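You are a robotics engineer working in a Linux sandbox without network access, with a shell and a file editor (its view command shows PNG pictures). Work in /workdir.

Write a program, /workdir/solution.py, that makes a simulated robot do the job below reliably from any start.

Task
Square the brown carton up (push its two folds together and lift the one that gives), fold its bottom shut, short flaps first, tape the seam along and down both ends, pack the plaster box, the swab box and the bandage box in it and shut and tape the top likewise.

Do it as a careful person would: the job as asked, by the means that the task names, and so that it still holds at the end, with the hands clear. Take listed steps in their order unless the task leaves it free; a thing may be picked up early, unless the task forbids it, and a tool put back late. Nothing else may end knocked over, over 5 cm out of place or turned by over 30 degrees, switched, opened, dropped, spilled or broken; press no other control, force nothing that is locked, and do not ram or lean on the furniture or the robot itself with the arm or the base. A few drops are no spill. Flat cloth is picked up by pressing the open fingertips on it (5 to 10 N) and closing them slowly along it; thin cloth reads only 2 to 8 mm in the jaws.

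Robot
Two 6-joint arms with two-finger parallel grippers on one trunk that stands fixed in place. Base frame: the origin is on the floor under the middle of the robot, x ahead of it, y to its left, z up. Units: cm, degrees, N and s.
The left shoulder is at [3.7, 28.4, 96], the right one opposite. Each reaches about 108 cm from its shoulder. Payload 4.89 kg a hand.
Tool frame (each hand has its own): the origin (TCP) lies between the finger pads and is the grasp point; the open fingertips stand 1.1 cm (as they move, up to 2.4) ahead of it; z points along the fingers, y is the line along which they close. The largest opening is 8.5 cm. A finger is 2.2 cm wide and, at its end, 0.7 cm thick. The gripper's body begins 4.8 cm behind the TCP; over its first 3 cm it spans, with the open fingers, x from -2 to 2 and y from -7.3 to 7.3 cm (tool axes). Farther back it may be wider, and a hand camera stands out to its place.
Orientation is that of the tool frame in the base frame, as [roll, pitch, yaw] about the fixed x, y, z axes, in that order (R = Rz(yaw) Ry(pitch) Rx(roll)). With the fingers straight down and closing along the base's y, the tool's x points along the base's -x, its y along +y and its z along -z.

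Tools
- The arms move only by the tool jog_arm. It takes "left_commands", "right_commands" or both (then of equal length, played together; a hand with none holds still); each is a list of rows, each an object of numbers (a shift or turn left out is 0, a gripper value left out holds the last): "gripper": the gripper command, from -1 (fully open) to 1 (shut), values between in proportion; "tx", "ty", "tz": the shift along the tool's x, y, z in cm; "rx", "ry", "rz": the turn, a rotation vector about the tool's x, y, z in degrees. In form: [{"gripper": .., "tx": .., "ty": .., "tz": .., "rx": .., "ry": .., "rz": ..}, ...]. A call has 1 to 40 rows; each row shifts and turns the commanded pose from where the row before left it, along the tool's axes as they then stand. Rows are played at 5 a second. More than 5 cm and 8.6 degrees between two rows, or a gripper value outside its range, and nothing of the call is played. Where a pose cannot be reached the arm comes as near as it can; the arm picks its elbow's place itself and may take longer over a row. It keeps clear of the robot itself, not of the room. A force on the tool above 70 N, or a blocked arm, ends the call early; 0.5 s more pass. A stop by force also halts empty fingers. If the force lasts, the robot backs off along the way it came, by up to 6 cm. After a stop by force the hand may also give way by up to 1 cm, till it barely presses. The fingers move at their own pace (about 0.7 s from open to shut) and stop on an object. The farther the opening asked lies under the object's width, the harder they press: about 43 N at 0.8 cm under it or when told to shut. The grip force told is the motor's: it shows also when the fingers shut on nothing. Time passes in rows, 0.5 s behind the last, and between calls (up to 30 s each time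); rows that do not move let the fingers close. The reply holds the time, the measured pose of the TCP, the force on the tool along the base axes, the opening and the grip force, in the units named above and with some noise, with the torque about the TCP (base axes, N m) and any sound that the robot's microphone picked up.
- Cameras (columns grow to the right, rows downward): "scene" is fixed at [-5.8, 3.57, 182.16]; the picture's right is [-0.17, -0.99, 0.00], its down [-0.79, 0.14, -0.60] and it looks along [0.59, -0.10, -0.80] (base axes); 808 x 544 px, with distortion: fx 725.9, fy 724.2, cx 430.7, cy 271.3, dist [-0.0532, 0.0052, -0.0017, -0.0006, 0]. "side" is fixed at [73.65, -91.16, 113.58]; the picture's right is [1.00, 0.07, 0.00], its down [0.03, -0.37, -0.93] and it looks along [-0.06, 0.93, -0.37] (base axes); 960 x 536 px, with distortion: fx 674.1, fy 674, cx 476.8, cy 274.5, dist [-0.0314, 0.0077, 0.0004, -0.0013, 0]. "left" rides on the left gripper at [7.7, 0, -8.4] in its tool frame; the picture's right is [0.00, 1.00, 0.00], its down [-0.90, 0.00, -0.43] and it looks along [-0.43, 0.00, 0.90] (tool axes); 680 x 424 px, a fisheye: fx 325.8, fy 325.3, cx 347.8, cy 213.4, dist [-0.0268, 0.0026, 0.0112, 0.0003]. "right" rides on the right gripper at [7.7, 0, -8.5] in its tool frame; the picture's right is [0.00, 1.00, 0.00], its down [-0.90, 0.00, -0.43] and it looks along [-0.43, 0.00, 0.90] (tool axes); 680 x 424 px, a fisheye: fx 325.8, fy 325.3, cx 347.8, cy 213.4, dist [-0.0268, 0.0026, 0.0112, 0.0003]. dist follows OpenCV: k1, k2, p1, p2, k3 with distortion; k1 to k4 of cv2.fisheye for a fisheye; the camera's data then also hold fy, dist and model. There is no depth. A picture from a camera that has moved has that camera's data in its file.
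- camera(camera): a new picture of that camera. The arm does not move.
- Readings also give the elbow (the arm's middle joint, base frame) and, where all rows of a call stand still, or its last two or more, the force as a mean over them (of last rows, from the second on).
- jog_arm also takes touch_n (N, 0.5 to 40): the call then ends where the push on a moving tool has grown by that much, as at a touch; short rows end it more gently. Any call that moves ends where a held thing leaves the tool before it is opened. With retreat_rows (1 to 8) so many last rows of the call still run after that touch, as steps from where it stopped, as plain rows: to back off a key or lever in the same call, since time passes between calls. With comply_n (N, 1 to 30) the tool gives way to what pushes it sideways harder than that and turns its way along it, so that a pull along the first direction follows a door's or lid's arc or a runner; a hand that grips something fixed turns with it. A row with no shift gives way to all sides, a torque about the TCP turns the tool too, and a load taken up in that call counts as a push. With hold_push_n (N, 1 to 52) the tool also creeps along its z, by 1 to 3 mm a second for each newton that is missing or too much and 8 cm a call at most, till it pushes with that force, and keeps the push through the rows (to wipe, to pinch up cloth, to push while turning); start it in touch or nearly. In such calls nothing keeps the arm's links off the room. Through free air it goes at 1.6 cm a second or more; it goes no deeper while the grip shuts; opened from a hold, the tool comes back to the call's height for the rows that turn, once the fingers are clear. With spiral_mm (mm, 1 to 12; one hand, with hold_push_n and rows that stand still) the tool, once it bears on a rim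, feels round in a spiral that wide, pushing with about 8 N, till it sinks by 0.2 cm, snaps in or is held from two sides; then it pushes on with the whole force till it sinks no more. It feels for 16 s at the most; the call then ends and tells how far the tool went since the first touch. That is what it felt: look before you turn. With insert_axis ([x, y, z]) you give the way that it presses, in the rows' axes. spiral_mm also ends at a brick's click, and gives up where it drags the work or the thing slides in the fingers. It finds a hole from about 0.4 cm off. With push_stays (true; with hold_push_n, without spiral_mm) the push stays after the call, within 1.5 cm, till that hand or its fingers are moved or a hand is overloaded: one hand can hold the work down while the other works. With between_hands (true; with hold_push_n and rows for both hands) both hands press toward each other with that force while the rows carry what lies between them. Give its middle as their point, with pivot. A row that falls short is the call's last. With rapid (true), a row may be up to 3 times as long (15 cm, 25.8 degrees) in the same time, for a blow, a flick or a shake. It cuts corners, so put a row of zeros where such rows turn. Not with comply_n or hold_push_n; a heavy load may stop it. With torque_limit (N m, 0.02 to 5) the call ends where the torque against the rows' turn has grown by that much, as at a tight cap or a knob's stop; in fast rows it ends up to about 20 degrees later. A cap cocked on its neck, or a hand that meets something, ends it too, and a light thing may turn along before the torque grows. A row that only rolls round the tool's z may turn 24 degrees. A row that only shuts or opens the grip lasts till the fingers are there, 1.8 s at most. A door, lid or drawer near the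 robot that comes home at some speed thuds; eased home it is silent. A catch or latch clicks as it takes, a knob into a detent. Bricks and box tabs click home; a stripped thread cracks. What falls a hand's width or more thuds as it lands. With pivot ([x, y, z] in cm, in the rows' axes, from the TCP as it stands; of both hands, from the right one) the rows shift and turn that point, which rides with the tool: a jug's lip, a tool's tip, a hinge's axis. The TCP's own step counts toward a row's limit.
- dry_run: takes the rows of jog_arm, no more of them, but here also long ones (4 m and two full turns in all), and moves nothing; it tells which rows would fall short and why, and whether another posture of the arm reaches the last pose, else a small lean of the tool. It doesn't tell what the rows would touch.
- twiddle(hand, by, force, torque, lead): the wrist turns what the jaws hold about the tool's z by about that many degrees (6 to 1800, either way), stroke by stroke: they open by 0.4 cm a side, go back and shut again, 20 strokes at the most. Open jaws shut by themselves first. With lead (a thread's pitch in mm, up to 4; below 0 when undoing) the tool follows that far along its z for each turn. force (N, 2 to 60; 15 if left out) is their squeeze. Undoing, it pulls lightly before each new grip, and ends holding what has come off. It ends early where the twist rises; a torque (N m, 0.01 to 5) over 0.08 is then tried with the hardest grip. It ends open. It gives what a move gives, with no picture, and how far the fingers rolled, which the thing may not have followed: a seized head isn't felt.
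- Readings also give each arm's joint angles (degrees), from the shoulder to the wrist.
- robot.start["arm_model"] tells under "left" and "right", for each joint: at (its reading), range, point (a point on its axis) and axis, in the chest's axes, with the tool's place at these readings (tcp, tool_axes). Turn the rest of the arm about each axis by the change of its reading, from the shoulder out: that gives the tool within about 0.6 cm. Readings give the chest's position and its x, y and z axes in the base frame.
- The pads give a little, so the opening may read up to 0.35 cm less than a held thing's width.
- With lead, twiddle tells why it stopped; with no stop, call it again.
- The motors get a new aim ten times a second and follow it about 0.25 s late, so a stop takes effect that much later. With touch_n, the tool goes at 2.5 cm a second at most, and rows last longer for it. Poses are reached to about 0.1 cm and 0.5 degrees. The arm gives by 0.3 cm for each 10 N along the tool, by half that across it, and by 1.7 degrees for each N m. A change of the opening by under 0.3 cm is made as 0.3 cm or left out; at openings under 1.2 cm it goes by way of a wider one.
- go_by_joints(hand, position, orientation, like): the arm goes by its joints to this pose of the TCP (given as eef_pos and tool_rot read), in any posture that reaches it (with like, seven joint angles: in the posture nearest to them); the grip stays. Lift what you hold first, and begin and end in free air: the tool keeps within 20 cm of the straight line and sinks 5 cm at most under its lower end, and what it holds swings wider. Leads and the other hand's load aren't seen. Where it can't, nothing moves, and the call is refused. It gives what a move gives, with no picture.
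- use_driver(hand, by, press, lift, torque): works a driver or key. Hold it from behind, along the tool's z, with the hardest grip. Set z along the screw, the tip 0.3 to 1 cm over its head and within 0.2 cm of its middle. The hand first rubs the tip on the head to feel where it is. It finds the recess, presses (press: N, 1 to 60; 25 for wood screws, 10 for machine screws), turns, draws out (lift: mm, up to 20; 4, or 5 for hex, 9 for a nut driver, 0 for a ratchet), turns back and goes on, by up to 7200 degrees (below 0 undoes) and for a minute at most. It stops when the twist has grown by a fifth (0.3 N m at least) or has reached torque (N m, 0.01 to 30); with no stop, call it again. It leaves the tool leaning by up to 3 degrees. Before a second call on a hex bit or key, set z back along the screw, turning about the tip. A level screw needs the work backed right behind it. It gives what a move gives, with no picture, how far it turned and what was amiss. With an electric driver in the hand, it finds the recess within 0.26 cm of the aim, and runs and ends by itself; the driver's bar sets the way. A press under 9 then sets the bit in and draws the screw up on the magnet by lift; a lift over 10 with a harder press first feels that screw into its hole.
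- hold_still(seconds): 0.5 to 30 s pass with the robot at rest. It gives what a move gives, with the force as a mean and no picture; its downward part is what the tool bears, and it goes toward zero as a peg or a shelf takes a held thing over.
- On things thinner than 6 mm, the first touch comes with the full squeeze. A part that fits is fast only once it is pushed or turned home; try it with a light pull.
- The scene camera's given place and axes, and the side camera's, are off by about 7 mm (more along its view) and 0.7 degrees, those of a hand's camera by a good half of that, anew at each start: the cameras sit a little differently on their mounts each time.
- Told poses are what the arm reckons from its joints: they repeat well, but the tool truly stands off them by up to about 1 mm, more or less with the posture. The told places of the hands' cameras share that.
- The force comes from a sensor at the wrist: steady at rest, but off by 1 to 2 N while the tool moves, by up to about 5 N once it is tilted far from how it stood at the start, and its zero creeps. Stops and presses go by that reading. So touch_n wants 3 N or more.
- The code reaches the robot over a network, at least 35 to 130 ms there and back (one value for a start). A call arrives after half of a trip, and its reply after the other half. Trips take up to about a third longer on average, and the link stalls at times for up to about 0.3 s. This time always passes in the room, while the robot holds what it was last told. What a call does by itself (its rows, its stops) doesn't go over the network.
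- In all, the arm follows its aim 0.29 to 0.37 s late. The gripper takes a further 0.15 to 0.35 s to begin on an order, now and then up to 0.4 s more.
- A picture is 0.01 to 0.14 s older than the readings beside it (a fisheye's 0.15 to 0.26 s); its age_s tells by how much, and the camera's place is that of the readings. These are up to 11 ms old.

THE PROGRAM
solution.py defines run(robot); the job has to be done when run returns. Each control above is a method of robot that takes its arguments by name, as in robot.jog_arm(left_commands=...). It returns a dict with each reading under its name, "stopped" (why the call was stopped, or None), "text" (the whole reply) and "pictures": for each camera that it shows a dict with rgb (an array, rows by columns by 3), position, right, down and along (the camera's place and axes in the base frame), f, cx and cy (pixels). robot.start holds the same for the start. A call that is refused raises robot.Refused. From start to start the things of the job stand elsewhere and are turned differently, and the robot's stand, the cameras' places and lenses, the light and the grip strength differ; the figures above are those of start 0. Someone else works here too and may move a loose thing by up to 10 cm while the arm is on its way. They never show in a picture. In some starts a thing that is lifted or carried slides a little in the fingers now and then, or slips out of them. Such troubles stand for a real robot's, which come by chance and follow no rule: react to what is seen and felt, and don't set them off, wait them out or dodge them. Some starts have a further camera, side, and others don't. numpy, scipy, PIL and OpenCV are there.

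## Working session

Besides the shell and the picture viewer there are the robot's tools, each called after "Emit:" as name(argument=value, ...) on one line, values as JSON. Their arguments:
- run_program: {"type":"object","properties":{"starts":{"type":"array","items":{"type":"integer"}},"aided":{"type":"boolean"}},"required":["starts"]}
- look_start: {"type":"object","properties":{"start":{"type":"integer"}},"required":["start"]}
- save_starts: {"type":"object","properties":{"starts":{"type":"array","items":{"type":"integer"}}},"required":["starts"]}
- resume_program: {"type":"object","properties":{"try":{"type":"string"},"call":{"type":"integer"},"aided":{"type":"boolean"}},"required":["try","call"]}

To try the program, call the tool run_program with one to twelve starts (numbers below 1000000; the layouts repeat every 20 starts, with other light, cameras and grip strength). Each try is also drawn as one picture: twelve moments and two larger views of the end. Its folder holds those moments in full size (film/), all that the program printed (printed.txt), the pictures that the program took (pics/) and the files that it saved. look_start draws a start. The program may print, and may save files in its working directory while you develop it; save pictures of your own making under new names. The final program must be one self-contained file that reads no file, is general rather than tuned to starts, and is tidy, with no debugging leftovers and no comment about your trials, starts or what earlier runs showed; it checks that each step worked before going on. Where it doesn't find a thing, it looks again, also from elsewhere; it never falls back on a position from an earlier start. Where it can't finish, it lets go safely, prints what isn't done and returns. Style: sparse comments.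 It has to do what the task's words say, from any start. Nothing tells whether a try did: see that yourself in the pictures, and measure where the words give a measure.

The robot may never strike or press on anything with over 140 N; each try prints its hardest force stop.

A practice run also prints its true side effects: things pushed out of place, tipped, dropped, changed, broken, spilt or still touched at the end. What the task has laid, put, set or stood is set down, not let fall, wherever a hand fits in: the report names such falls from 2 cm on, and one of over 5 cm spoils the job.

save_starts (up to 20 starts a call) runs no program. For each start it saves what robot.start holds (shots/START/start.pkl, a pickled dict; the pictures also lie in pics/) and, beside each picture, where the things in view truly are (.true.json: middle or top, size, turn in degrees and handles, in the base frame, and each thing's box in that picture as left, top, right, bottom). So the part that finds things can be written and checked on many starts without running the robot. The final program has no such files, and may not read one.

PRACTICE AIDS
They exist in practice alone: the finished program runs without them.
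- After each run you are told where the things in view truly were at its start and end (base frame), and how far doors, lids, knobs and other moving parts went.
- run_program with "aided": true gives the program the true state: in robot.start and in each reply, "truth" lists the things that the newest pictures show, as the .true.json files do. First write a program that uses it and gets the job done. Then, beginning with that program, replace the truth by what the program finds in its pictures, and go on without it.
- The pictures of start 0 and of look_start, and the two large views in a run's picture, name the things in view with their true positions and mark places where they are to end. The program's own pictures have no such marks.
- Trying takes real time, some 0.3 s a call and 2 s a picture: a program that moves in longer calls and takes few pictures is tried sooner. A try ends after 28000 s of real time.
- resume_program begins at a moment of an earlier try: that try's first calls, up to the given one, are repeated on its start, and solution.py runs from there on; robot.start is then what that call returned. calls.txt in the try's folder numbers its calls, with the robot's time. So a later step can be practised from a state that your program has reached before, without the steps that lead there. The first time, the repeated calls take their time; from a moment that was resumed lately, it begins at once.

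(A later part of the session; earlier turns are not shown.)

```bash
cd /workdir; cat src/core.py
```

```text
"""Squares a flat carton up, shuts and tapes its bottom, packs three boxes and shuts and tapes its top."""
import itertools
import re
from functools import partial

import cv2
import numpy as np
from numpy.linalg import inv, norm
from scipy.spatial.transform import Rotation

X, Y, Z = np.eye(3)
HANDS = ('left', 'right')
SIGN = {'left': -1, 'right': 1}


class Failed(Exception):
    """A step did not work."""


class NoWay(Failed):
    """The arms cannot get at something."""


# ---------------------------------------------------------------- geometry

def sin(a):
    return np.sin(np.radians(a))


def cos(a):
    return np.cos(np.radians(a))


def unit(v):
    return np.asarray(v, float) / norm(v)


def wrap(a, period=360):
    return (a + period / 2) % period - period / 2


def shift(*v):
    T = np.eye(4)
    T[:3, 3] = v[0] if len(v) == 1 else v
    return T


def spin(axis, angle=1.0):
    T = np.eye(4)
    T[:3, :3] = Rotation.from_rotvec(np.asarray(axis, float) * angle, degrees=True).as_matrix()
    return T


def turn_of(T):
    return Rotation.from_matrix(T[:3, :3]).as_rotvec(degrees=True)


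def apply(T, points):
    return np.asarray(points, float) @ T[:3, :3].T + T[:3, 3]


def flat(x, y, z, yaw):
    return shift(x, y, z) @ spin(Z, yaw)


def yaw_of(T):
    return np.degrees(np.arctan2(T[1, 0], T[0, 0]))


def tool(along, camera_side, at, point=(0, 0, 0)):
    """The hand's pose with its fingers `along` and its own `point` lying `at`."""
    z = unit(along)
    y = unit(np.cross(z, camera_side))
    T = np.eye(4)
    T[:3, :3] = np.column_stack([np.cross(y, z), y, z])
    T[:3, 3] = np.asarray(at, float) - T[:3, :3] @ point
    return T


def between(A, B, t):
    T = A @ spin(turn_of(inv(A) @ B), t)
    T[:3, 3] = A[:3, 3] + t * (B[:3, 3] - A[:3, 3])
    return T


def leaning(x, y=0):
    """The way of fingers that point down from a hand leaning by these angles toward x and y."""
    return -unit([np.tan(np.radians(x)), np.tan(np.radians(y)), 1])


def press(along, camera_side, points, at, normal):
    """The hand's pose with the foremost of its `points` lying `at` a face with this normal."""
    R = tool(along, camera_side, (0, 0, 0))
    points = apply(R, points)
    depth = points @ normal
    weights = np.exp((depth.min() - depth) / 0.3)
    point = weights @ points / weights.sum()
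    return shift(at - point + normal * (point @ normal - depth.min())) @ R


def fingertips(gap, sides=(-1, 1)):
    return [(x, s * (gap / 2 + y), tip(gap)) for x in (-1.1, 1.1) for y in (0, 0.7) for s in sides]


def tip(gap):
    """How far the fingertips stand ahead of the TCP at this opening."""
    return np.sqrt(5.72 ** 2 - (gap / 2 - 0.55) ** 2) - 3.26


def block(T, size, poses=slice(None)):
    """Something to keep clear of, at all the poses of a path or at some."""
    return inv(T), np.asarray(size, float) / 2, poses


def clearance(centres, radii, blocks):
    """For each pose, the least distance of its balls from the blocks."""
    least = np.full(len(centres), 50.0)
    for T, half, poses in blocks:
        d = np.abs(apply(T, centres[poses])) - half
        d = norm(np.maximum(d, 0), axis=-1) + np.minimum(d.max(-1), 0)
        least[poses] = np.minimum(least[poses], (d - radii).min(1))
    return least


# ---------------------------------------------------------------- arms

UPPER, FORE, SIDE, WRIST, HAND = 42.5, 39.2, 13.4, 10.0, 24.2
SHOULDER = {h: np.array([6.0, -42.0 * s, 96.0]) for h, s in SIGN.items()}
BEAM = block(shift(0, 0, 40), (32, 112, 80))
PALM = np.array([(0, 0, -14, 4), (8, 0, -10.2, 2.8), (-3.8, 0, -10.5, 2.3), (0, 0, -8, 3),
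                 (0, 5.4, -8, 2), (0, -5.4, -8, 2)])
FINGERS = np.array([(0, y, z, r) for y in (-3.5, 0, 3.5) for z, r in ((0.5, 1.8), (-3.5, 2.4))])


class Posture:
    """An arm at each of some poses: joint angles, balls that enclose it, and its ease (1 good, 0 at a limit)."""

    def __init__(self, hand, poses, extra=()):
        poses = np.asarray(poses)
        s, x, z = SIGN[hand], poses[:, :3, 0], poses[:, :3, 2]
        wrist = poses[:, :3, 3] - HAND * z - SHOULDER[hand]
        radius = np.maximum(norm(wrist[:, :2], axis=1), SIDE + 0.1)
        pan = np.arctan2(wrist[:, 1], wrist[:, 0]) - s * np.arcsin(SIDE / radius)
        out = np.stack([np.cos(pan), np.sin(pan), 0 * pan], 1)
        across = np.cross(Z, out)
        bend = np.arccos(np.clip(s * (z * across).sum(1), -1, 1))
        pitch = np.arctan2(-(z * out).sum(1), -z[:, 2])
        link = np.cos(pitch)[:, None] * out - np.sin(pitch)[:, None] * Z
        end = wrist - WRIST * link - s * SIDE * across
        length = norm(end, axis=1)
        elbow = np.arccos(np.clip((length ** 2 - UPPER ** 2 - FORE ** 2) / (2 * UPPER * FORE), -1, 1))
        lift = (np.arctan2((end * out).sum(1), end[:, 2])
                - np.arctan2(FORE * np.sin(elbow), UPPER + FORE * np.cos(elbow)))
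        roll = s * np.arctan2((np.cross(-link, x) * z).sum(1), -(link * x).sum(1))
        q = np.degrees(np.stack([pan, lift, elbow, lift + elbow - pitch, bend, np.unwrap(roll)], 1))
        self.q = q
        self.ease = np.min([(UPPER + FORE - 0.3 - length) / 3, (radius - 22) / 8, (163 - q[:, 2]) / 10,
                            (268 - q[:, 3]) / 15, (q[:, 3] + 10) / 20, (80 - np.abs(q[:, 4] - 90)) / 15,
                            (174 - np.abs(q[:, 5])) / 10], 0)
        joint = UPPER * (np.sin(lift)[:, None] * out + np.cos(lift)[:, None] * Z)
        balls = [(s * 13.8 * across + joint * t, 6) for t in np.linspace(0.2, 1, 6)]
        balls += [(joint + (end - joint) * t, 5.8 - 1.3 * t) for t in np.linspace(0, 1, 8)]
        balls += [(end + s * SIDE * across * t, 4.6) for t in (0.5, 1)]
        balls += [(wrist + link * t, 4.6) for t in (-12.5, -5)] + [(wrist + z * t, 4.6) for t in (-2.5, 0, 5)]
        own = np.vstack([PALM, *extra])
        self.centres = np.concatenate([np.stack([c for c, _ in balls], 1) + SHOULDER[hand],
                                       np.einsum('nij,kj->nki', poses[:, :3, :3], own[:, :3]) + poses[:, None, :3, 3]], 1)
        self.radii = np.concatenate([[r for _, r in balls], own[:, 3]])

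    def room(self, blocks):
        return clearance(self.centres, self.radii, blocks)

    def apart(self, other):
        """The gap to the other arm, less the berth that the robot gives its upper arms."""
        mine, theirs = (p.radii + 3 * (np.arange(len(p.radii)) < 6) for p in (self, other))
        return (norm(self.centres[:, :, None] - other.centres[:, None], axis=-1) - mine[:, None] - theirs).min((1, 2))

    def merit(self, blocks):
        return min(1.0, self.ease.min(), self.room(blocks).min() / 3)


def choose(options, blocks, extra=None, keep=12):
    """Of each hand's options (cost, poses, note) those that go best together; gives the merit and the notes."""
    ranked = []
    for hand, some in options.items():
        rated = []
        for cost, poses, note in some:
            posture = Posture(hand, poses, (extra or {}).get(hand, ()))
            rated.append((1 if note is None else posture.merit(blocks), cost, posture, note))
        ranked.append(sorted(rated, key=lambda r: r[1] - r[0])[:keep])
    best = None
    for picks in itertools.product(*ranked):
        merit, cost = min(p[0] for p in picks), sum(p[1] for p in picks)
        if best and merit - cost <= best[0]:
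            continue
        if len(picks) == 2:
            merit = min(merit, (picks[0][2].apart(picks[1][2]).min() - 1) / 4)
        if not best or merit - cost > best[0]:
            best = merit - cost, merit, {h: p[3] for h, p in zip(options, picks)}
    return best[1:]


def swing(hand, A, B, n, before=(), after=()):
    """Poses from A to B, between those before and after, that roll the wrist the way its joint allows."""
    axis = np.cross(A[:3, 2], B[:3, 2])
    tilt = axis / max(norm(axis), 1e-9) * np.degrees(np.arctan2(norm(axis), A[:3, 2] @ B[:3, 2]))
    roll = turn_of(inv(spin(tilt) @ A) @ B)[2]
    times = np.linspace(0, 1, n + 1)

    def path(by):
        poses = np.array([spin(tilt, t) @ A @ spin(Z, by * t) for t in times])
        poses[:, :3, 3] = A[:3, 3] + times[:, None] * (B[:3, 3] - A[:3, 3])
        return [*before, *poses, *after]

    poses = path(roll)
    last = Posture(hand, poses).q[-1, 5]
    if abs(last) > 180:
        poses = path(roll - 360 * np.sign(last) * SIGN[hand])
    return poses[1:]


class Arms:
    def __init__(self, robot):
        self.robot = robot
        self.last = dict(robot.start)
        self.aim = {h: self.pose(h) for h in HANDS}
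        self.load = {h: () for h in HANDS}
        self.holding = set()
        self.heard = []

    def pose(self, hand):
        T = shift(self.last[hand + '_eef_pos'])
        T[:3, :3] = Rotation.from_euler('xyz', self.last[hand + '_tool_rot'], degrees=True).as_matrix()
        return T

    def force(self, hand):
        return np.array(self.last[hand + '_ft_force'], float)

    def gap(self, hand):
        return self.last[hand + '_finger_gap']

    def settle(self, *hands):
        for h in hands or HANDS:
            self.aim[h] = self.pose(h)

    def move(self, paths, step=3.0, turn=7.0, gap=None, rest=0, **options):
        """Takes the hands through their poses together; gives the reason if the move was cut short."""
        paths = {h: [self.aim[h], *np.reshape(p, (-1, 4, 4))] for h, p in paths.items()}
        rows = {h: [] for h in paths}
        for k in range(1, max(map(len, paths.values()))):
            legs = {h: (p[min(k - 1, len(p) - 1)], p[min(k, len(p) - 1)]) for h, p in paths.items()}
            n = max(max(norm(B[:3, 3] - A[:3, 3]) / step, norm(turn_of(inv(A) @ B)) / turn) for A, B in legs.values())
            n = max(1, int(np.ceil(n - 1e-6)))
            for h, (A, B) in legs.items():
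                rows[h] += [between(A, B, i / n) for i in range(1, n + 1)]
        for h in rows:
            rows[h] += [rows[h][-1]] * rest
        for first in range(0, max(map(len, rows.values())), 40):
            commands = {}
            for h in rows:
                commands[h + '_commands'] = []
                for T in rows[h][first:first + 40]:
                    D, self.aim[h] = inv(self.aim[h]) @ T, T
                    row = dict(zip(('tx', 'ty', 'tz', 'rx', 'ry', 'rz'), map(float, [*D[:3, 3], *turn_of(D)])))
                    if gap is not None:
                        row['gripper'] = float(np.clip(1 - (gap[h] if isinstance(gap, dict) else gap) / 4.25, -1, 1))
                    commands[h + '_commands'].append(row)
            reply = self.robot.jog_arm(**commands, **options)
            self.last.update(reply)
            self.heard += re.findall(r'\w+', ''.join(re.findall(r'heard: (.*)', reply['text'])))
            trouble = reply['stopped'] or ('out of reach' if 'out of reach' in reply['text'] else None)
            if trouble:
                self.settle(*rows)
                if 'left the tool' in trouble and not any(h + ' hand' in trouble for h in self.holding):
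                    row = first + int(re.search(r'row (\d+)', trouble).group(1)) - 1
                    return self.move({h: r[row:] or r[-1:] for h, r in rows.items()}, step, turn, gap, **options)
                return trouble
        return None

    def go(self, paths, **how):
        trouble = self.move(paths, **how)
        if trouble:
            raise Failed(trouble)

    def bear(self, hand, force):
        """Presses straight down, and keeps doing so while the other hand works."""
        down = -self.aim[hand][2, :3]
        self.go({hand: self.aim[hand]}, rest=5, hold_push_n=force, insert_axis=down.tolist(), push_stays=True)
        self.settle(hand)

    def grip(self, gap, *hands):
        self.move({h: self.aim[h] for h in hands}, gap=gap, rest=4)

    def take(self, gap, *hands):
        self.grip(gap, *hands)
        self.holding |= set(hands)

    def release(self, gap, *hands):
        self.holding -= set(hands)
        self.load.update({h: () for h in hands})
        self.grip(gap, *hands)

    def back_off(self, by, *hands, **how):
        self.settle(*hands)
        self.go({h: self.aim[h] @ shift(0, 0, -by) for h in hands}, **how)

    def route(self, start, goals, blocks):
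        """The hands' paths through free air, by way of places high enough to clear the blocks and each other."""
        ends = {h: (start[h], goals.get(h, start[h])) for h in HANDS}
        best = None
        for rise, draw in ((0, 0), (6, 0), (12, 0), (12, 8), (20, 8), (20, 16), (30, 12), (30, 24),
                           (6, -6), (12, -10), (20, -8), (20, -16), (30, -14)):
            paths = {}
            for h, (A, B) in ends.items():
                if h not in goals:
                    paths[h] = [A] * 18
                    continue
                top = max(A[2, 3], B[2, 3], min(A[2, 3], B[2, 3]) + rise) if rise else 0
                over = []
                for T in (A, B):
                    home = unit((SHOULDER[h] - T[:3, 3]) * (1, 1, 0)) * draw
                    over.append(shift(home + Z * max(0, top - T[2, 3])) @ T)
                paths[h] = swing(h, *over, 12, [between(A, over[0], t) for t in (0, 0.3, 0.6)],
                                 [between(over[1], B, t) for t in (0.4, 0.7, 1)])
            postures = {h: Posture(h, [ends[h][0], *paths[h]], (FINGERS, *self.load[h])) for h in HANDS}
            measures = [(postures['left'].apart(postures['right']) - 1) / 4]
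            for h in goals:
                measures += [postures[h].ease, postures[h].room(blocks) / 3]
            worst = min(m.min() - min(1, m[0], m[-1]) for m in measures) - (rise + abs(draw)) / 300
            if not best or worst > best[0]:
                best = worst, {h: paths[h] for h in goals}
            if best[0] > -0.1:
                break
        return best

    def travel(self, goals, blocks, gap=None, tries=3):
        self.settle(*goals)
        worst, paths = self.route(self.aim, goals, blocks)
        stages = [paths]
        if len(goals) == 2 and worst < -0.3:
            for order in (HANDS, HANDS[::-1]):
                a = self.route(self.aim, {order[0]: goals[order[0]]}, blocks)
                b = self.route({**self.aim, order[0]: goals[order[0]]}, {order[1]: goals[order[1]]}, blocks)
                if min(a[0], b[0]) > worst:
                    worst, stages = min(a[0], b[0]), [a[1], b[1]]
        note('route', round(worst, 2)) if worst < -0.25 else None
        for paths in stages:
            moved = [k for k in range(18) if any(
                not np.allclose(p[k], p[k - 1] if k else self.aim[h], atol=1e-3) for h, p in paths.items())]
            trouble = self.move({h: [p[k] for k in moved or [0]] for h, p in paths.items()},
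                                step=4 if worst > -0.9 else 1, turn=8.3 if worst > -0.9 else 3, gap=gap, rest=1)
            if trouble == 'out of reach' and tries:
                note('short', self.last['text'][:200])
                return self.travel(goals, blocks, gap, tries - 1)
            if trouble:
                raise Failed(trouble)
```

```bash
cd /workdir; sed -n 1,400p src/steps.py
```

```text
# ---------------------------------------------------------------- the job

GUN = 'tape gun'
GUN_PARTS = (((12.6, 2.2, 4.3), (-8.8, -1.7)), ((10.6, 10.6, 5.8), (3.35, 0.95)), ((8, 5, 5.8), (11.5, -4)))
GRASP = tool((sin(41), 0, -cos(41)), -X, (-4.7, -1.71, 2.85))
GUN_BALLS = np.array([(14.2, -5, 4.4, 1.6), (14.2, -5, 1.4, 1.6), (10.2, -2, 2.9, 3), (3.4, 1, 2.9, 5.4),
                      (-4.8, -1.7, 2.9, 2.2), (-8.8, -1.7, 2.9, 2.2), (-13.3, -1.7, 2.9, 2.2)])
GUN_BALLS[:, :3] = apply(inv(GRASP), GUN_BALLS[:, :3])
SLOTS = {'plaster box': 5, 'swab box': -5, 'bandage box': 4.5}


def up(by, T):
    return shift(0, 0, by) @ T


def on_flap(outward, angle, radius, clear=0.0, inner=False):
    """A point on a flap that is folded in by this angle, and its normal, seen from the middle of the opening."""
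    hinge = LONG / 2 * outward - BOARD * Z if outward[0] else SHORT / 2 * outward
    along, face = cos(angle) * Z - sin(angle) * outward, sin(angle) * Z + cos(angle) * outward
    if inner:
        return hinge + radius * along - clear * face, -face
    return hinge + radius * along + (BOARD + clear) * face, face


def alike(A, B, period=360):
    return norm((A - B)[:2, 3]) < 1.2 and abs(wrap(yaw_of(A) - yaw_of(B), period)) < 6


class Job:
    def __init__(self, robot):
        self.arms = Arms(robot)
        self.fixed = [BEAM]
        self.loose, self.parts, self.places, self.homes, self.offset = {}, {}, {}, {}, {}
        self.held, self.merits, self.picks = {}, [], {}

    # ------------------------------------------------------------ the room

    def furnish(self, L):
        """The table, the wall, its rail and the leaflet, from the middle of the leaflet's foot."""
        self.table = L
        self.fixed = [BEAM, block(L @ shift(0, -5, -36), (160, 50, 72)), block(L @ shift(0, 30, 50), (300, 20, 300)),
                      block(L @ shift(20, 16, 31), (100, 8, 3)), block(L @ LEAFLET @ shift(0, 2, 15), (43, 4, 31))]

    def enter(self, name, T, *parts):
        self.places[name], self.parts[name] = T, parts or self.parts[name]
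        self.loose[name] = [block(T @ shift(*middle, size[2] / 2), size) for size, middle in self.parts[name]]

    def stand(self, stance, T):
        """Notes how and where the carton stands; T lies on the table under the middle of its walls."""
        size, middle, height = STANCES[stance]
        self.stance, self.middle, self.mouth = stance, up(height, T), up(height + DEEP / 2, T)
        self.enter('carton', T, (size, middle))

    def level(self, T):
        return up(self.table[2, 3] - T[2, 3], T)

    def on_table(self, point):
        u, v, _ = apply(inv(self.table), point)
        return abs(u) < 65 and -35 < v < 18

    def blocks(self, *but):
        return self.fixed + [b for name, parts in self.loose.items() if name not in but for b in parts]

    # ------------------------------------------------------------ moving

    def plan(self, what, paths, but=('carton',), more=(), still=None, load=None, least=-0.2):
        """Picks for each hand the best of the paths that its function gives; a hand without one stays where it is."""
        options = {}
        for hand, (path, *choices) in paths.items():
            options[hand] = [(sum(c.index(v) for c, v in zip(choices, how)) / 100, path(*how), how)
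                             for how in itertools.product(*choices)]
        n = len(options[hand][0][1])
        for hand in set(HANDS) - set(options):
            options[hand] = [(0, [self.arms.pose(hand) if still is None else still] * n, None)]
        merit, self.picks = choose(options, self.blocks(*but) + list(more), load or self.arms.load, keep=20)
        note('plan', what, round(merit, 2), self.picks)
        self.merits.append(merit)
        if merit < least:
            raise NoWay('no way for the arms to ' + what)
        return {h: paths[h][0](*self.picks[h]) for h in paths}

    def travel(self, goals, **how):
        self.arms.travel(goals, self.blocks(), **how)

    def follow(self, paths, first, last=None, **how):
        self.arms.go({h: p[first:last] for h, p in paths.items()}, **how)

    def lift(self, by, *hands):
        self.arms.settle(*hands)
        return self.arms.move({h: up(by, self.arms.aim[h]) for h in hands}, step=1.5)

    def attempt(self, step, *arguments):
        """Tries a step, and takes the hands off the work if it fails."""
        try:
            step(*arguments)
            return True
        except Failed as trouble:
            probe('TROUBLE ' + str(trouble), cams=['scene'])
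            self.lift(10, *HANDS)
            return False

    def pick_up(self, hand, name, load=()):
        """Notes that a hand holds a thing, and where that came from."""
        self.homes.setdefault(name, self.places[name])
        self.held[hand] = name, inv(self.places[name]) @ self.arms.aim[hand], self.arms.gap(hand)
        self.arms.load[hand] = load
        del self.loose[name]

    def holds(self, hand):
        return hand in self.held and abs(self.arms.gap(hand) - self.held[hand][2]) < 0.6

    def let_go(self, hand, by):
        self.arms.release(self.held.pop(hand)[2] + by if hand in self.held else 8.5, hand)

    def carry(self, hand, goal):
        """Takes a held thing through free air, and tells whether it is still in the fingers."""
        try:
            self.travel({hand: goal})
        except Failed as trouble:
            if 'left the tool' not in str(trouble):
                raise
            probe('DROPPED', cams=['scene'])
        if not self.holds(hand):
            self.places[self.held[hand][0]] = self.level(shift(self.arms.aim[hand][:3, 3]))
        return self.holds(hand)

    def put_back(self, hand):
        """Sets a held thing down where it was taken, and tells whether it got there."""
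        arms, (name, grasp, _) = self.arms, self.held[hand]
        T = self.homes[name] @ grasp
        if self.holds(hand) and self.carry(hand, up(5, T)):
            arms.move({hand: up(1.2, T)}, step=2, rest=1) or arms.move({hand: up(-0.4, T)}, step=0.2, touch_n=5)
        there = self.holds(hand)
        probe(f'{name} down')
        self.let_go(hand, 3.3)
        if there:
            self.enter(name, self.homes[name])
        arms.settle(hand)
        clear = up(0.5, arms.aim[hand] @ shift(0, 0, -1.5))
        arms.move({hand: [clear, up(7.5, clear)]})
        return there

    def choose_place(self):
        """The spot near the table's front edge where the arms get best at the carton in all the steps to come."""
        rated, F, start = [], self.places['carton'], self.stance
        for yaw, u in itertools.product((0, -10, 10, 48), (-5, -8, -2, -11)):
            depth = (LONG * abs(sin(yaw)) + SHORT * cos(yaw)) / 2 + 1.7
            self.place, self.merits = self.table @ flat(u, depth - self.edge, 0, yaw), []
            try:
                for stance in ('standing', 'lying', 'open'):
                    self.turning(stance)
                    self.stand(stance, self.place)
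                    if stance != 'lying':
                        self.bracing(self.back_flap(self.front_flap(self.short_flaps()['left'][-1])[-1])[-1])
                for name, slot in SLOTS.items():
                    self.packing(name, slot, self.places[name], BOXES[name], self.place @ shift(35, -10, 35) @ spin(X, 180))
                rated.append((min(self.merits) - len(rated) / 100, self.place))
            except NoWay:
                rated.append((len(self.merits) / 100 - 1, self.place))
            self.stand(start, F)
            if rated[-1][0] > 0.45:
                break
        merit, self.place = max(rated, key=lambda r: r[0])
        note('PLACE', round(merit, 2), (inv(self.table) @ self.place)[:2, 3].round(1), round(yaw_of(inv(self.table) @ self.place)))

    # ------------------------------------------------------------ looking

    def view(self, camera, reply=None):
        """A camera's picture, with the robot's own parts left out."""
        arms = self.arms
        reply = reply or arms.robot.camera(camera=camera)
        arms.last.update(reply)
        picture = reply['pictures'][camera]
        if camera in HANDS and self.offset.get(camera, (0, 0))[1] < 0.5 and arms.gap(camera) > 8:
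            found = camera_offset(picture, arms.pose(camera), arms.gap(camera))
            self.offset[camera] = max(found, self.offset.get(camera, found), key=lambda f: f[1])
        view = View(picture, self.offset[camera][0] if camera in self.offset else (0, 0, 0))
        for hand in HANDS:
            y, z = arms.gap(hand) / 2, tip(arms.gap(hand))
            fingers = [(0, s * (y + a), z - b, r) for s in (-1, 1)
                       for a, b, r in ((0.4, 0.8, 1.4), (0.6, 2.3, 1.5), (0.9, 4, 1.9), (1.2, 6, 2.5))]
            posture = Posture(hand, [arms.pose(hand)], (fingers,))
            view.hide(posture.centres[0], posture.radii)
        record(camera, reply, view)
        return view

    def look(self, targets, distance=42, slants=(35, 25, 45, 15), attempt=0):
        """Takes the hands' cameras to where they see their targets, and gives their views."""
        def pose(hand, slant, toward, side):
            ray = self.table[:3, :3] @ leaning(SIGN[hand] * slant, -toward)
            side = (self.table @ spin(Z, SIGN[hand] * side))[:3, :3] @ -Y
            return [tool(ray, side, targets[hand] - (distance + 3 * attempt) * ray) @ spin(Y, 14) @ shift(-7.7, 0, 8.45)]

        towards = ((15, 25, 5, 35), (35, 30, 40, 20), (0, 5, -5, 15))[attempt % 3]
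        paths = self.plan('look', {h: (partial(pose, h), slants, towards, (0, 45, -45, 90, -90)) for h in targets}, but=())
        self.travel({h: p[0] for h, p in paths.items()}, gap=8.5)
        return [self.view(h) for h in targets]

    def survey(self):
        """Finds the table by its leaflet, and the things on it."""
        arms = self.arms
        views = [self.view(camera, arms.robot.start) for camera in arms.robot.start['pictures']]
        for attempt in range(3):
            L, score = find_leaflet(views, TABLE)
            report('leaflet', L, score)
            if score > 0.35:
                break
            arms.go({h: shift(-6, -8 * SIGN[h], 6) @ arms.aim[h] for h in HANDS}, rest=1)
            views = [self.view(camera) for camera in arms.robot.start['pictures']]
        else:
            raise Failed('cannot make out the table')
        self.furnish(L)
        views = self.look({h: apply(L, (SIGN[h] * 30, -16, 0)) for h in HANDS}, 45, (5, 15, -5))
        self.furnish(settle_leaflet(views, L, 3)[0])
        self.edge = find_edge(views, self.table)
        report('leaflet', self.table, self.edge)
        for name, side in ((GUN, 1), *[(name, -1) for name in BOXES]):
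            self.places[name] = self.table @ shift(side * 32, -12, 0)
            self.spot(name, views)
        self.stand('flat', self.table @ shift(-6, -15, 0))
        self.see('flat')

    def spot(self, name, views):
        """Finds the gun or a small box on the table; gives its pose and its size, or nothing."""
        if name == GUN:
            (T, score), size = find_gun(views, self.table[2, 3], self.on_table), None
        else:
            T, size, score = find_box(views, name, self.table[2, 3], self.on_table)
        report(name, T, score)
        if score > 0.55:
            self.enter(name, T, *(GUN_PARTS if name == GUN else [(size, (0, 0))]))
            return T, size

    def see(self, *stances, hands=HANDS, slants=(35, 25, 45, 15)):
        """Finds the carton in one of these stances."""
        for attempt in range(3):
            views = self.look({h: up(3, self.middle)[:3, 3] for h in hands}, 42, slants, attempt)
            views += [self.view(h) for h in HANDS if h not in hands]
            if self.recognise(views, *stances):
                return views
        raise Failed('cannot make out the carton')

    def recognise(self, views, *stances):
        found = [(*find_carton(views, stance, self.level(self.middle)), stance) for stance in stances]
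        T, angle, score, stance = max(found, key=lambda f: f[2])
        report('carton', T, [(f[3], round(float(f[2]), 2)) for f in found], stance, angle)
        if score > 0.4:
            self.stand(stance, T)
            self.angle = angle
        return score > 0.4

    def reach(self, name, hand, paths):
        """Takes a hand over a thing, and makes sure that it is still there; gives the hand's path and the thing's size."""
        before = None
        for attempt in range(5):
            places = {hand: up(3, self.places[name])[:3, 3]}
            found = self.spot(name, self.look(places, 32, (10, 0, 20, -10), 0 if before else attempt))
            if not found:
                continue
            poses = paths(*found)
            self.travel({hand: poses[0]})
            if before and alike(before[0], found[0], 180):
                return poses, found[1]
            before, again = found, self.spot(name, [self.view(hand)])
            if again and alike(again[0], found[0], 180):
                return poses, found[1]
        raise Failed('cannot find the ' + name)

    # ------------------------------------------------------------ squaring

    def square(self):
        for attempt in range(7):
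            if self.stance == 'tube' and abs(self.angle - 90) < 9:
                return
            self.attempt(self.raise_walls, attempt < 3)
            self.see('tube', 'flat')
        raise Failed('the carton does not stay square')

    def raise_walls(self, check):
        """Pushes the carton's folds together, lifts the right one and creases the corners well past square."""
        start = min(self.angle, 80)
        arc = [(start, -1.5, 0), (start, 0, 0)] + [step for step in (
            (0, 0.8, 0), (8, 0.8, 0), (15, 0.7, 0), (25, 0.4, 0), (35, 0.2, 0), (47, 0.2, 0), (60, 0.2, 0), (70, 0.1, 0),
            (80, 0, 0.05), (88, 0, 0.3)) if step[0] >= start]

        def left():
            poses = []
            for angle, squeeze, _ in arc:
                lean = np.interp(angle, (50, 86), (8, 24))
                at = (-11 + min(squeeze, 0) - np.interp(angle, (50, 86), (0, 0.25)), 0, max(BOARD, 2.2 * sin(lean) + 0.05))
                poses.append(F @ tool(leaning(-lean), -X, at, (-1.1, 0, tip(5))))
            return [up(6, poses[0]), *poses]

        def right(side, toward):
            poses = []
            for angle, squeeze, sink in arc:
                lean, angle = np.interp(angle, (30, 100), (18, 40)), max(angle, 2)
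                at = (11 - squeeze + (SHORT - sink) * cos(angle), 0, BOARD + (SHORT - sink) * sin(angle))
                corner = (-1.1 * side, 0.7 * side * np.sign(toward), tip(0))
                poses.append(F @ shift(at) @ spin(X, toward) @ tool(leaning(lean), side * X, (0, 0, 0), corner))
            return [up(6, poses[0]), *poses]

        def on_top(angle, slide=0.0, clear=-0.3):
            at = np.array([SHORT * cos(angle) + slide - 1, 0, 2 * BOARD + SHORT * sin(angle) + clear])
            return F @ press(leaning(-25), -X, fingertips(5), at, Z)

        arms, F = self.arms, self.places['carton']
        choices = {'left': (left,), 'right': (right, (-1, 1), (0, 15, 25, 35))}
        paths = self.plan('square the carton', choices)
        self.travel({h: p[0] for h, p in paths.items()}, gap={'left': 5, 'right': 0})
        if self.stance == 'flat':
            if check and flat_has_moved([self.view(h) for h in HANDS], F):
                raise Failed('the carton has been moved')
            self.feel_table(paths['left'][1])
            F = self.level(F)
            paths = self.plan('square the carton', choices)
        self.follow(paths, 1, 2, step=1.5, rest=1)
        free = arms.force('right') - arms.force('left')
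        self.follow(paths, 2, 4, step=0.3, rest=2)
        probe('pushed')
        if self.stance == 'flat' and (arms.force('right') - arms.force('left') - free) @ F[:3, 0] < 4:
            raise Failed('the fingers do not meet the folds')
        self.follow(paths, 4, step=1, rest=1)
        probe('raised')
        arms.bear('right', 13)
        probe('bearing')
        arms.go({'left': [shift(-F[:3, 0]) @ arms.aim['left'], on_top(88, -15, 2), on_top(88, 0, 2)]}, step=2.5)
        arms.go({'left': on_top(88)}, step=0.6, rest=2)
        arms.go({'left': [on_top(a) for a in (95, 102, 110, 118)]}, step=0.7, rest=1)
        arms.back_off(6, 'right')
        arms.go({'left': [on_top(126), on_top(133)]}, step=0.7, rest=22)
        probe('peak')
        arms.go({'left': [on_top(a, 0, 0) for a in (125, 115, 105)] + [on_top(95, 0, 0.6), on_top(90, 0, 4)]}, step=1.2)
        self.stand('tube', F)

    def feel_table(self, T):
        """Takes the table's height from a touch of the left hand near the pose T."""
        arms = self.arms
        T = shift(self.places['carton'][:3, 0] * -0.5) @ T
        arms.go({'left': up(1.5, T)}, step=2, rest=1)
        if not arms.move({'left': up(-2, T)}, step=0.15, touch_n=4):
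            raise Failed('cannot feel the table')
        height = apply(arms.pose('left'), fingertips(5))[:, 2].min()
        note('table', round(height, 2), 'seen', round(self.table[2, 3], 2), arms.force('left'))
        arms.go({'left': up(2, T)}, step=2)
        self.furnish(up(height - self.table[2, 3], self.table))

    # ------------------------------------------------------------ turning

    def turn(self, stance):
        """Tips the carton away by a quarter turn, into this stance at the working place."""
        before = self.stance
        for _ in range(4):
            if before == 'tube':
                self.square()
            self.see(*([stance] if self.attempt(self.quarter_turn, stance) else [stance, before]))
            if self.stance == stance:
                return
        raise Failed('the carton does not turn over')

    def turning(self, stance):
        """The hands' paths: the left turns the carton by one end wall, about the right's fingertips on the other."""
        K, end = self.middle, up(STANCES[stance][2] + 0.1, self.place)
        top = max(K[2, 3], end[2, 3]) + 4
        states = [K] + [up(top - T[2, 3], T) @ spin(X, -90 * t)
                        for t in np.linspace(0, 1, 7) for T in [between(K, end, t)]] + [end @ spin(X, -90)]

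        def path(s, frames, lean, start, roll):
            along = -s * sin(lean) * X + cos(lean) * (sin(start) * Y - cos(start) * Z)
            side = cos(roll) * s * X + sin(roll) * unit(np.cross(along, X))
            grasp = [press(along, side, fingertips(5 if s < 0 else 0), s * (LONG / 2 + BOARD + clear) * X, s * X)
                     for clear in (2.5, 0)]
            return [up(4, frames[0] @ grasp[0]), frames[0] @ grasp[0], *[T @ grasp[1] for T in frames],
                    frames[-1] @ grasp[0], up(4, frames[-1] @ grasp[0])]

        level = [flat(*T[:3, 3], yaw_of(T)) for T in states]
        return states, self.plan('turn the carton over', {
            'left': (partial(path, -1, states), (45, 35, 55), (55, 45, 65, 35), (0,)),
            'right': (partial(path, 1, level), (38, 45, 32, 26), (20, 35, 0, 50, -15, 65), (25, -25, 100, -100))},
            load={'left': ([(0, -2.9, 1, 0.3), (0, 2.9, 1, 0.3)],)})

    def quarter_turn(self, stance):
        arms, (states, paths) = self.arms, self.turning(stance)

        def push(T):
            return (arms.force('right') - arms.force('left') - free) @ T[:3, 0] / 2

        self.travel({h: p[0] for h, p in paths.items()}, gap={'left': 5, 'right': 0})
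        self.follow(paths, 1, 2, step=2)
        free, squeeze = arms.force('right') - arms.force('left'), 0
        self.follow(paths, 2, 3, step=1, rest=1)
        while push(states[0]) < 7:
            if squeeze > 1.3:
                arms.go({h: p[1] for h, p in paths.items()}, step=1.5)
                raise Failed('the carton is not between the hands')
            squeeze += np.clip((10 - push(states[0])) / 45, 0.08, 0.25)
            arms.go({h: shift(-SIGN[h] * squeeze * states[0][:3, 0]) @ p[2] for h, p in paths.items()}, rest=2)
        note('push', round(squeeze, 2), round(push(states[0]), 1))
```

```bash
cd /workdir; sed -n 400,780p src/steps.py
```

```text
        note('push', round(squeeze, 2), round(push(states[0]), 1))
        for h, p in paths.items():
            p[2:-2] = [shift(-SIGN[h] * squeeze * T[:3, 0]) @ pose for T, pose in zip(states, p[2:-2])]
        self.follow(paths, 3, -3, step=2, turn=5)
        self.follow(paths, -3, -2, step=1.2, rest=1)
        held = push(states[-1]) > 3
        probe(f'turned {push(states[-1]):.1f}')
        self.follow(paths, -2, step=1.5)
        self.stand(stance, self.place)
        if not held:
            raise Failed('the carton has slipped')

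    # ------------------------------------------------------------ folding

    def short_flaps(self):
        """The hands' paths; the left's open fingers end on both short flaps."""
        C = self.mouth

        def left(side, back):
            arc = (0, 5.8, 2), (0, 5.8), (15, 5.8), (30, 5.8), (45, 6), (55, 6.2), (62, 6.4), (76, 6.4), (103, 6.1)
            poses = [C @ press(leaning(0, back), side * Y, fingertips(8.5, [-side]), *np.add(on_flap(-X, *f), [3.2 * Y, 0 * Y]))
                     for f in arc]
            return [up(5, poses[0]), *poses, poses[-1]]

        def right(side, lean, front):
            arc = (0, 5.8, 2), (0, 5.8), (15, 5.8), (32, 5.6), (52, 5), (72, 4), (88, 3.2), (92, 3.2), (92, 3.2)
            poses = [C @ press(leaning(lean, -front), side * X, fingertips(0), *np.add(on_flap(X, *f), [3.2 * Y, 0 * Y]))
                     for f in arc]
            return [up(5, poses[0]), *poses, C @ shift(5, 0, 10) @ inv(C) @ poses[-1]]

        return self.plan('fold the short flaps', {'left': (left, (1, -1), (0, 10, 20)),
                                                  'right': (right, (1, -1), (35, 45, 25), (0, 15, 25))})

    def front_flap(self, left):
        """The right hand's path, first on the flap's edge, so that the carton does not slide, then on its face."""
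        C, clear = self.mouth, 5.5 if self.stance == 'splayed' else 2.5

        def path(side, lean, aside):
            hand = leaning(aside, -lean), side * Y
            edge = [C @ press(*hand, [(0, y, tip(0)) for y in (-0.7, 0.7)], on_flap(-Y, angle, FLAP - sink)[0] + X - ahead * Y, Z)
                    for angle, sink, ahead in ((0, 0.1, clear), (2, 0.1, 0), (6, 0.4, 0), (15, 0.4, 0), (25, 0.4, 0),
                                               (35, 0.3, 0), (45, 0.2, 0))]
            face = [C @ press(*hand, fingertips(0), *np.add(on_flap(-Y, *f), [u * X, 0 * X]))
                    for u, *f in ((1.5, 58, 5.8), (2.5, 70, 4.8), (3.5, 82, 4), (3.5, 90, 3.5, -1.0))]
            return [up(5, edge[0]), *edge, *face]

        return self.plan('fold the front flap', {'right': (path, (-1, 1), (35, 45), (10, 25, 0))}, still=left)['right']

    def back_flap(self, right):
        """The left hand's path; its open fingers end on both long flaps."""
        C, out = self.mouth, -20 * (self.stance == 'splayed')

        def path(side, lean):
            arc = ((out, 6.6, 2), (out, 6.6), (out / 2, 6.7), (10, 6.7), (25, 6.4), (40, 5.9), (55, 5.2), (70, 4.2), (82, 3.3),
                   (90, 2.9, -0.9))
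            poses = [C @ press(leaning(-lean), side * X, fingertips(8.5, [-side]),
                               *np.add(on_flap(Y, *f), [np.interp(f[0], (40, 82), (-2, -4.5)) * X, 0 * X])) for f in arc]
            return [up(5, poses[0]), *poses]

        return self.plan('fold the back flap', {'left': (path, (-1, 1), (35, 45, 25))}, still=right)['left']

    def fold_short(self):
        arms, paths = self.arms, self.short_flaps()
        self.travel({h: p[0] for h, p in paths.items()}, gap={'left': 8.5, 'right': 0})
        free = arms.force('left')
        self.follow(paths, 1, -1, step=1.2, rest=1)
        self.follow(paths, -1, step=2.5)
        probe(f'short flaps {(arms.force("left") - free)[2]:.1f}')
        if (arms.force('left') - free)[2] < 1.5:
            raise Failed('the short flaps are not under the fingers')

    def fold_long(self, stance):
        """Folds the long flaps, and leaves the left hand holding them down."""
        arms = self.arms
        path = self.front_flap(arms.pose('left'))
        self.travel({'right': path[0]}, gap=0)
        arms.go({'right': path[1:]}, step=1, rest=1)
        probe('front flap')
        arms.go({'left': up(np.clip(self.mouth[2, 3] + 10 - arms.aim['left'][2, 3], 0, 10), arms.aim['left'])}, step=2.5)
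        path = self.back_flap(arms.pose('right'))
        self.travel({'left': path[0]}, gap=8.5)
        arms.go({'left': path[1:]}, step=1, rest=1)
        arms.back_off(7, 'right')
        arms.bear('left', 20)
        probe('shut')
        if abs(apply(inv(self.mouth) @ arms.pose('left'), fingertips(8.5))[:, 2].min()) > 1.3:
            raise Failed('the long flaps do not lie flat')
        self.stand(stance, self.places['carton'])

    def open_out(self):
        for _ in range(3):
            self.attempt(self.splay)
            self.see('splayed', 'open')
            if self.stance == 'splayed':
                return
        raise Failed('the flaps do not stay open')

    def splay(self):
        """Bends the long flaps outward, to make room for the hand."""
        C = self.mouth

        def path(s, side, lean, outward):
            arc = [(0, 5.8, 2.5), (0, 5.8), (-15, 5.8), (-25, 5.8), (-35, 5.8), (-42, 5.8), (-25, 5.8, 0.5), (-10, 5.8, 1)]
            poses = [C @ press(leaning(s * lean, -s * outward), side * s * X, fingertips(0), *on_flap(-s * Y, *f, inner=True))
                     for f in arc]
            return [up(4, poses[0]), *poses, up(5, poses[-1])]

        ends = [block(C @ shift(s * 11.2, 0, 3.5), (0.4, 14.4, 7.5)) for s in (-1, 1)]
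        paths = self.plan('open the flaps out', {
            h: (partial(path, SIGN[h]), (-1, 1), (30, 40, 20), (0, -10)) for h in HANDS}, more=ends)
        self.travel({h: p[0] for h, p in paths.items()}, gap=0)
        self.follow(paths, 1, 7, step=1.2, rest=4)
        self.follow(paths, 7, step=2)
        self.stand('splayed', self.places['carton'])

    # ------------------------------------------------------------ taping

    def seal(self, stance):
        """Shuts the flaps that stand up, short ones first, and tapes them."""
        for _ in range(5):
            if (self.stance == stance or self.attempt(self.fold_short)) and self.attempt(self.fold_long, stance):
                self.tape()
                if self.taped(stance):
                    return
            else:
                self.see(self.stance, stance)
        raise Failed('the flaps do not stay shut')

    def taped(self, stance):
        shows = np.nan
        for slants in ((48, 42, 35), (55, 40, 30)):
            shows = np.fmax(shows, tape_shows(self.see(stance, slants=slants), self.mouth))
            note('TAPE', np.round(shows, 2))
            if (shows > 0.12).all():
                break
        return not (shows <= 0.12).any()

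    def tape(self):
        arms = self.arms
        for _ in range(4):
            self.stand(self.stance, self.level(find_seam(self.see(self.stance, hands=['right']), self.mouth)))
            report('carton', self.places['carton'], 0, 'seam', 0)
            if self.take_gun() and self.bring_gun():
                break
            self.let_go('right', 3.3)
            arms.back_off(6, 'right')
            arms.bear('left', 20)
        else:
            raise Failed('cannot hold the tape gun')
        if not self.attempt(self.lay_tape):
            self.lift(np.clip(self.mouth[2, 3] + 25 - arms.aim['right'][2, 3], 0, 10), 'right')
        for _ in range(3):
            if self.put_back('right') or not self.take_gun():
                break
        self.lift(6, 'left')

    def gun(self, u, z, angle):
        """The right hand's pose with the gun's roller at this place in the plane of the seam."""
        grasp = self.held['right'][1] if 'right' in self.held else GRASP
        return self.mouth @ shift(u, 0, z) @ spin(X, 90) @ spin(Z, angle) @ inv(ROLLER) @ grasp

    def gun_grasp(self, G, _=None):
        def path(back):
            grasp = G @ GRASP
            return [up(9 - 0.75 * back, grasp @ shift(0, 0, -back)), up(0.5, grasp @ shift(0, 0, -1.5)), grasp]

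        return self.plan('take the gun', {'right': (path, (8, 4, 1.5, 0))}, [GUN], least=0.1)['right']

    def draw_gun(self):
        """Slides the gun by its handle to the nearest spot where the hand can take it properly."""
        arms, G = self.arms, self.places[GUN]
        inward = unit((SHOULDER['right'] - G[:3, 3]) * (1, 1, 0))
        for by, yaw in itertools.product((0, 2.5, -2.5, 4, -4, 7, 10, 14), (yaw_of(G), yaw_of(self.table) + 90)):
            goal = flat(*G[:3, 3] + by * inward, yaw)
            try:
                self.gun_grasp(goal)
                if self.merits[-1] > 0.45:
                    break
            except NoWay:
                pass

        def paths(G, _):
            def path(along, lean, side):
                grasp = tool((sin(lean), 0, -cos(lean)), side * X, (along, -1.71, 3.1))
                poses = [between(G, goal, t) @ grasp for t in np.linspace(0, 1, 7)]
                return [up(8, poses[0]), *poses, up(8, poses[-1])]

            return self.plan('draw the gun near', {'right': (path, (-8, -12), (20, 0, 40, -20), (-1, 1))}, [GUN])['right']

        poses, _ = self.reach(GUN, 'right', paths)
        arms.grip(5.5, 'right')
        if not arms.move({'right': poses[1]}, step=0.5, rest=1, touch_n=8):
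            arms.grip(0, 'right')
            arms.move({'right': poses[2:-1]}, step=1, turn=4, rest=1)
            arms.grip(5.5, 'right')
            self.enter(GUN, goal)
        self.lift(8, 'right')

    def take_gun(self):
        arms = self.arms
        for _ in range(3):
            try:
                path, _ = self.reach(GUN, 'right', self.gun_grasp)
            except NoWay:
                self.draw_gun()
                continue
            arms.grip(5.5, 'right')
            if not arms.move({'right': path[1:]}, step=0.5, rest=1, touch_n=8):
                arms.take(0, 'right')
                if 1.7 < arms.gap('right') < 2.7:
                    self.pick_up('right', GUN, (GUN_BALLS,))
                    self.lift(5, 'right')
                    probe('gun')
                    if self.holds('right'):
                        return True
                self.let_go('right', 3.3)
            self.lift(8, 'right')
        return False

    def bring_gun(self):
        """Takes the gun to the right end of the seam, and sees there how it lies in the fingers."""
        if not self.carry('right', self.gun(14.5, 3, -80)):
            return False
        view, hand = self.view('left'), self.arms.pose('right')
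        G, score = find_held_gun(view, hand @ inv(GRASP))
        note('HELD', turn_of(inv(hand @ inv(GRASP)) @ G)[1].round(1), round(score, 2))
        if score > 0.45:
            self.held['right'] = GUN, inv(G) @ hand, self.held['right'][2]
        probe('gun ready', cams=['left'])
        return self.holds('right')

    def bracing(self, holding):
        """The left hand's path from the seam to the back flap, out of the way of the gun."""
        C, gun, lifted = self.mouth, self.gun, up(4, holding)

        def path(way, u, aside):
            T = C @ press(leaning(*way), spin(Z, aside)[:3, 1], fingertips(8.5), np.array([u, 5.8, BOARD - 0.4]), Z)
            return [lifted, *swing('left', lifted, up(4, T), 4), *[T] * 9]

        def run(cut):
            return [gun(14.5, -4.6, -80), *[gun(7, 1.6, -80)] * 4, *[gun(u, 1.6, -65 - u) for u in (4, 0, -4, -8, -11)],
                    gun(-13, 1, -39), gun(-12.5, -5.5, cut), gun(-17, -5.5, -42), gun(-17, 5, -55)]

        ways = [(-30, 35), (-30, 40), (-15, 40), (-15, 45), (0, 40), (0, 45), (-30, 30), (15, 40), (15, 30)]
        paths = self.plan('hold the carton from behind', {'left': (path, ways, (-7, -5, -2), (30, 15, 0)), 'right': (run, (-48, -39))},
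                          but=['carton', *(BOXES if self.stance == 'open' else ())], load={'right': (GUN_BALLS,)})
        return paths['left'][:6], self.picks['right'][0]

    def lay_tape(self):
        """Runs the gun up the right end, along the seam and down the left end, and pulls the tape off."""
        arms, C, gun = self.arms, self.mouth, self.gun

        def roller():
            return apply(inv(C), (arms.pose('right') @ inv(self.held['right'][1]) @ ROLLER)[:3, 3])

        def roll(goal, **how):
            """Rolls over the top with a steady push, and gives the roller's height."""
            axis = -between(arms.aim['right'], np.reshape(goal, (-1, 4, 4))[-1], 0.5)[2, :3]
            arms.go({'right': goal}, hold_push_n=11, insert_axis=axis.tolist(), **how)
            arms.settle('right')
            probe(f'rolled {roller()}')
            if not (-0.5 < roller()[2] < 3 and self.holds('right')):
                raise Failed('the roller is not on the seam')
            return roller()[2]

        def meet(side, z, angle):
            """Presses the roller on an end wall; gives where it touched, and where it has to be aimed."""
            free = arms.force('right')
            if not arms.move({'right': gun(side * 10, z, angle)}, step=0.3, touch_n=3):
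                raise Failed('the roller does not meet the carton')
            touch, depth = roller()[0], 0
            for more in (1.25, 0.3, 0.3):
                depth += more
                arms.go({'right': gun(touch - side * depth, z, angle)}, step=0.3, rest=2)
                push = side * (arms.force('right') - free) @ C[:3, 0]
                if push > 5.8:
                    break
            probe(f'wall {touch:.2f} {depth:.2f} {push:.1f}N {roller()}')
            return touch, touch - side * depth

        brace, cut = self.bracing(arms.pose('left'))
        arms.go({'right': gun(14.5, -4.6, -80)}, step=2, rest=2)
        wall, aim = meet(1, -4.6, -80)
        arms.go({'right': [gun(aim, 3, -80), gun(wall - 2.2, 3, -80), gun(wall - 2.2, 2.3, -80)]}, step=0.8)
        top = roll(arms.aim['right'], rest=7, push_stays=True)
        top = roll(gun(wall - 5.5, top, -80), step=0.8, push_stays=True)
        arms.settle('left')
        arms.go({'left': brace[:5]})
        arms.go({'left': brace[5]}, step=1.2, rest=1)
        arms.bear('left', 20)
        probe('braced')
        arms.settle('right')
        top = roll([arms.aim['right']] * 2 + [gun(wall - 23.4, top, -55)], step=0.8)
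        arms.go({'right': [gun(wall - 24, top + 0.3, -39), gun(wall - 26, top, -39), gun(wall - 26, top - 1.5, -39)]},
                step=0.8, turn=5, rest=2)
        far, aim = meet(-1, top - 1.5, -39)
        arms.go({'right': gun(aim + 0.15, top - 7, -39)}, step=0.7, rest=1)
        probe(f'down {roller()}')
        arms.go({'right': [gun(far + 0.4, top - 7, cut), gun(far - 4.5, top - 7, -42), gun(far - 4.5, top + 4, -55)]}, step=2)
        probe('away')
        arms.go({'right': [gun(-10, top + 4, -55), gun(10, top + 4, -80)]})

    # ------------------------------------------------------------ packing

    def packing(self, name, slot, I, size, right=None):
        """The left hand's path from over a small box at I to a slot, lengthwise, with the camera inside the flaps."""
        C = self.mouth
        goal = C @ shift(slot, 0, BOARD - DEEP)
        bulk = np.array([(9.8, 0, -8.5), (9.8, 0, -12), (-5.6, 0, -8.5), (-5.6, 0, -12.5), (-3.8, 0, -16), (3.8, 0, -16)])

        def grasp(side, lean, offset):
            return press(leaning(lean), side * X, fingertips(size[1]), np.array([offset, 0, 1.2]), Z)

        def fits(how):
            points = apply(inv(C) @ goal @ grasp(*how), bulk)
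            return np.abs(points[points[:, 2] < FLAP + 1, 0]).max(initial=0) < LONG / 2 - 0.9

        def path(how, flip):
            source, T = I @ spin(Z, flip) @ grasp(*how), goal @ grasp(*how)
            over = up(DEEP + FLAP + 2.5, T)
            return [up(7, source), source, up(over[2, 3] - source[2, 3], source), over, up(9, T), T]

        inward = -np.sign(slot)
        hows = list(filter(fits, itertools.product((inward, -inward), (0, -10, 10, -20, 20), (0, 1.2 * inward, 2.4 * inward))))
        carton = [block(self.places['carton'] @ shift(0, 0, z), size, slice(2))
                  for z, size in ((8.7, STANCES['open'][0]), (14, (22, 20.5, 7)))]
        return self.plan('pack the ' + name, {'left': (path, hows, (0, 180))}, [name, 'carton'], carton, right)['left']

    def pack(self, name):
        """Sets a small box into the carton, at one end or else at the other."""
        arms, slot = self.arms, SLOTS[name]
        for _ in range(5):
            poses, size = self.reach(name, 'left', partial(self.packing, name, slot))
            arms.grip(size[1] + 1.8, 'left')
            if not arms.move({'left': poses[1]}, step=0.5, rest=1, touch_n=8):
                arms.take(size[1] - 0.9, 'left')
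                probe('gripped')
                if abs(arms.gap('left') - size[1]) < 0.55:
                    self.pick_up('left', name)
                    if not arms.move({'left': poses[2]}) and self.carry('left', poses[3]):
                        arms.move({'left': up(-0.8, poses[5])}, step=0.4, touch_n=3.5)
                        height = (arms.pose('left') - poses[5])[2, 3]
                        probe(f'set {height:.2f}')
                        if self.holds('left') and height + size[2] > DEEP - 2 * BOARD:
                            slot = -slot
                            arms.move({'left': poses[3]})
                            self.put_back('left')
                            continue
                self.let_go('left', 1)
            self.lift(poses[3][2, 3] - arms.pose('left')[2, 3], 'left')
            self.travel({'left': poses[3]}, gap=8.5)
            views = [self.view(h) for h in HANDS]
            if not self.recognise(views, 'splayed'):
                views = self.see('splayed')
            if self.packed(name, views[0]):
                self.loose.pop(name, None)
                return
        raise Failed('cannot get the ' + name + ' into the carton')

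    def packed(self, name, view):
        found = [(area, apply(inv(self.mouth), middle)) for area, middle, _ in patches(view, name, self.mouth[2, 3] - 5)]
        note('PACKED', *[f'{a:.0f} {m[:2]}' for a, m in found])
        return any(area > 8 and abs(u) < LONG / 2 and abs(v) < SHORT / 2 for area, (u, v, _) in found)

    def work(self):
        self.survey()
        self.square()
        self.choose_place()
        self.turn('standing')
        self.seal('capped')
        self.turn('lying')
        self.turn('open')
        self.open_out()
        for name in BOXES:
            self.pack(name)
        self.see('splayed')
        self.seal('shut')
```

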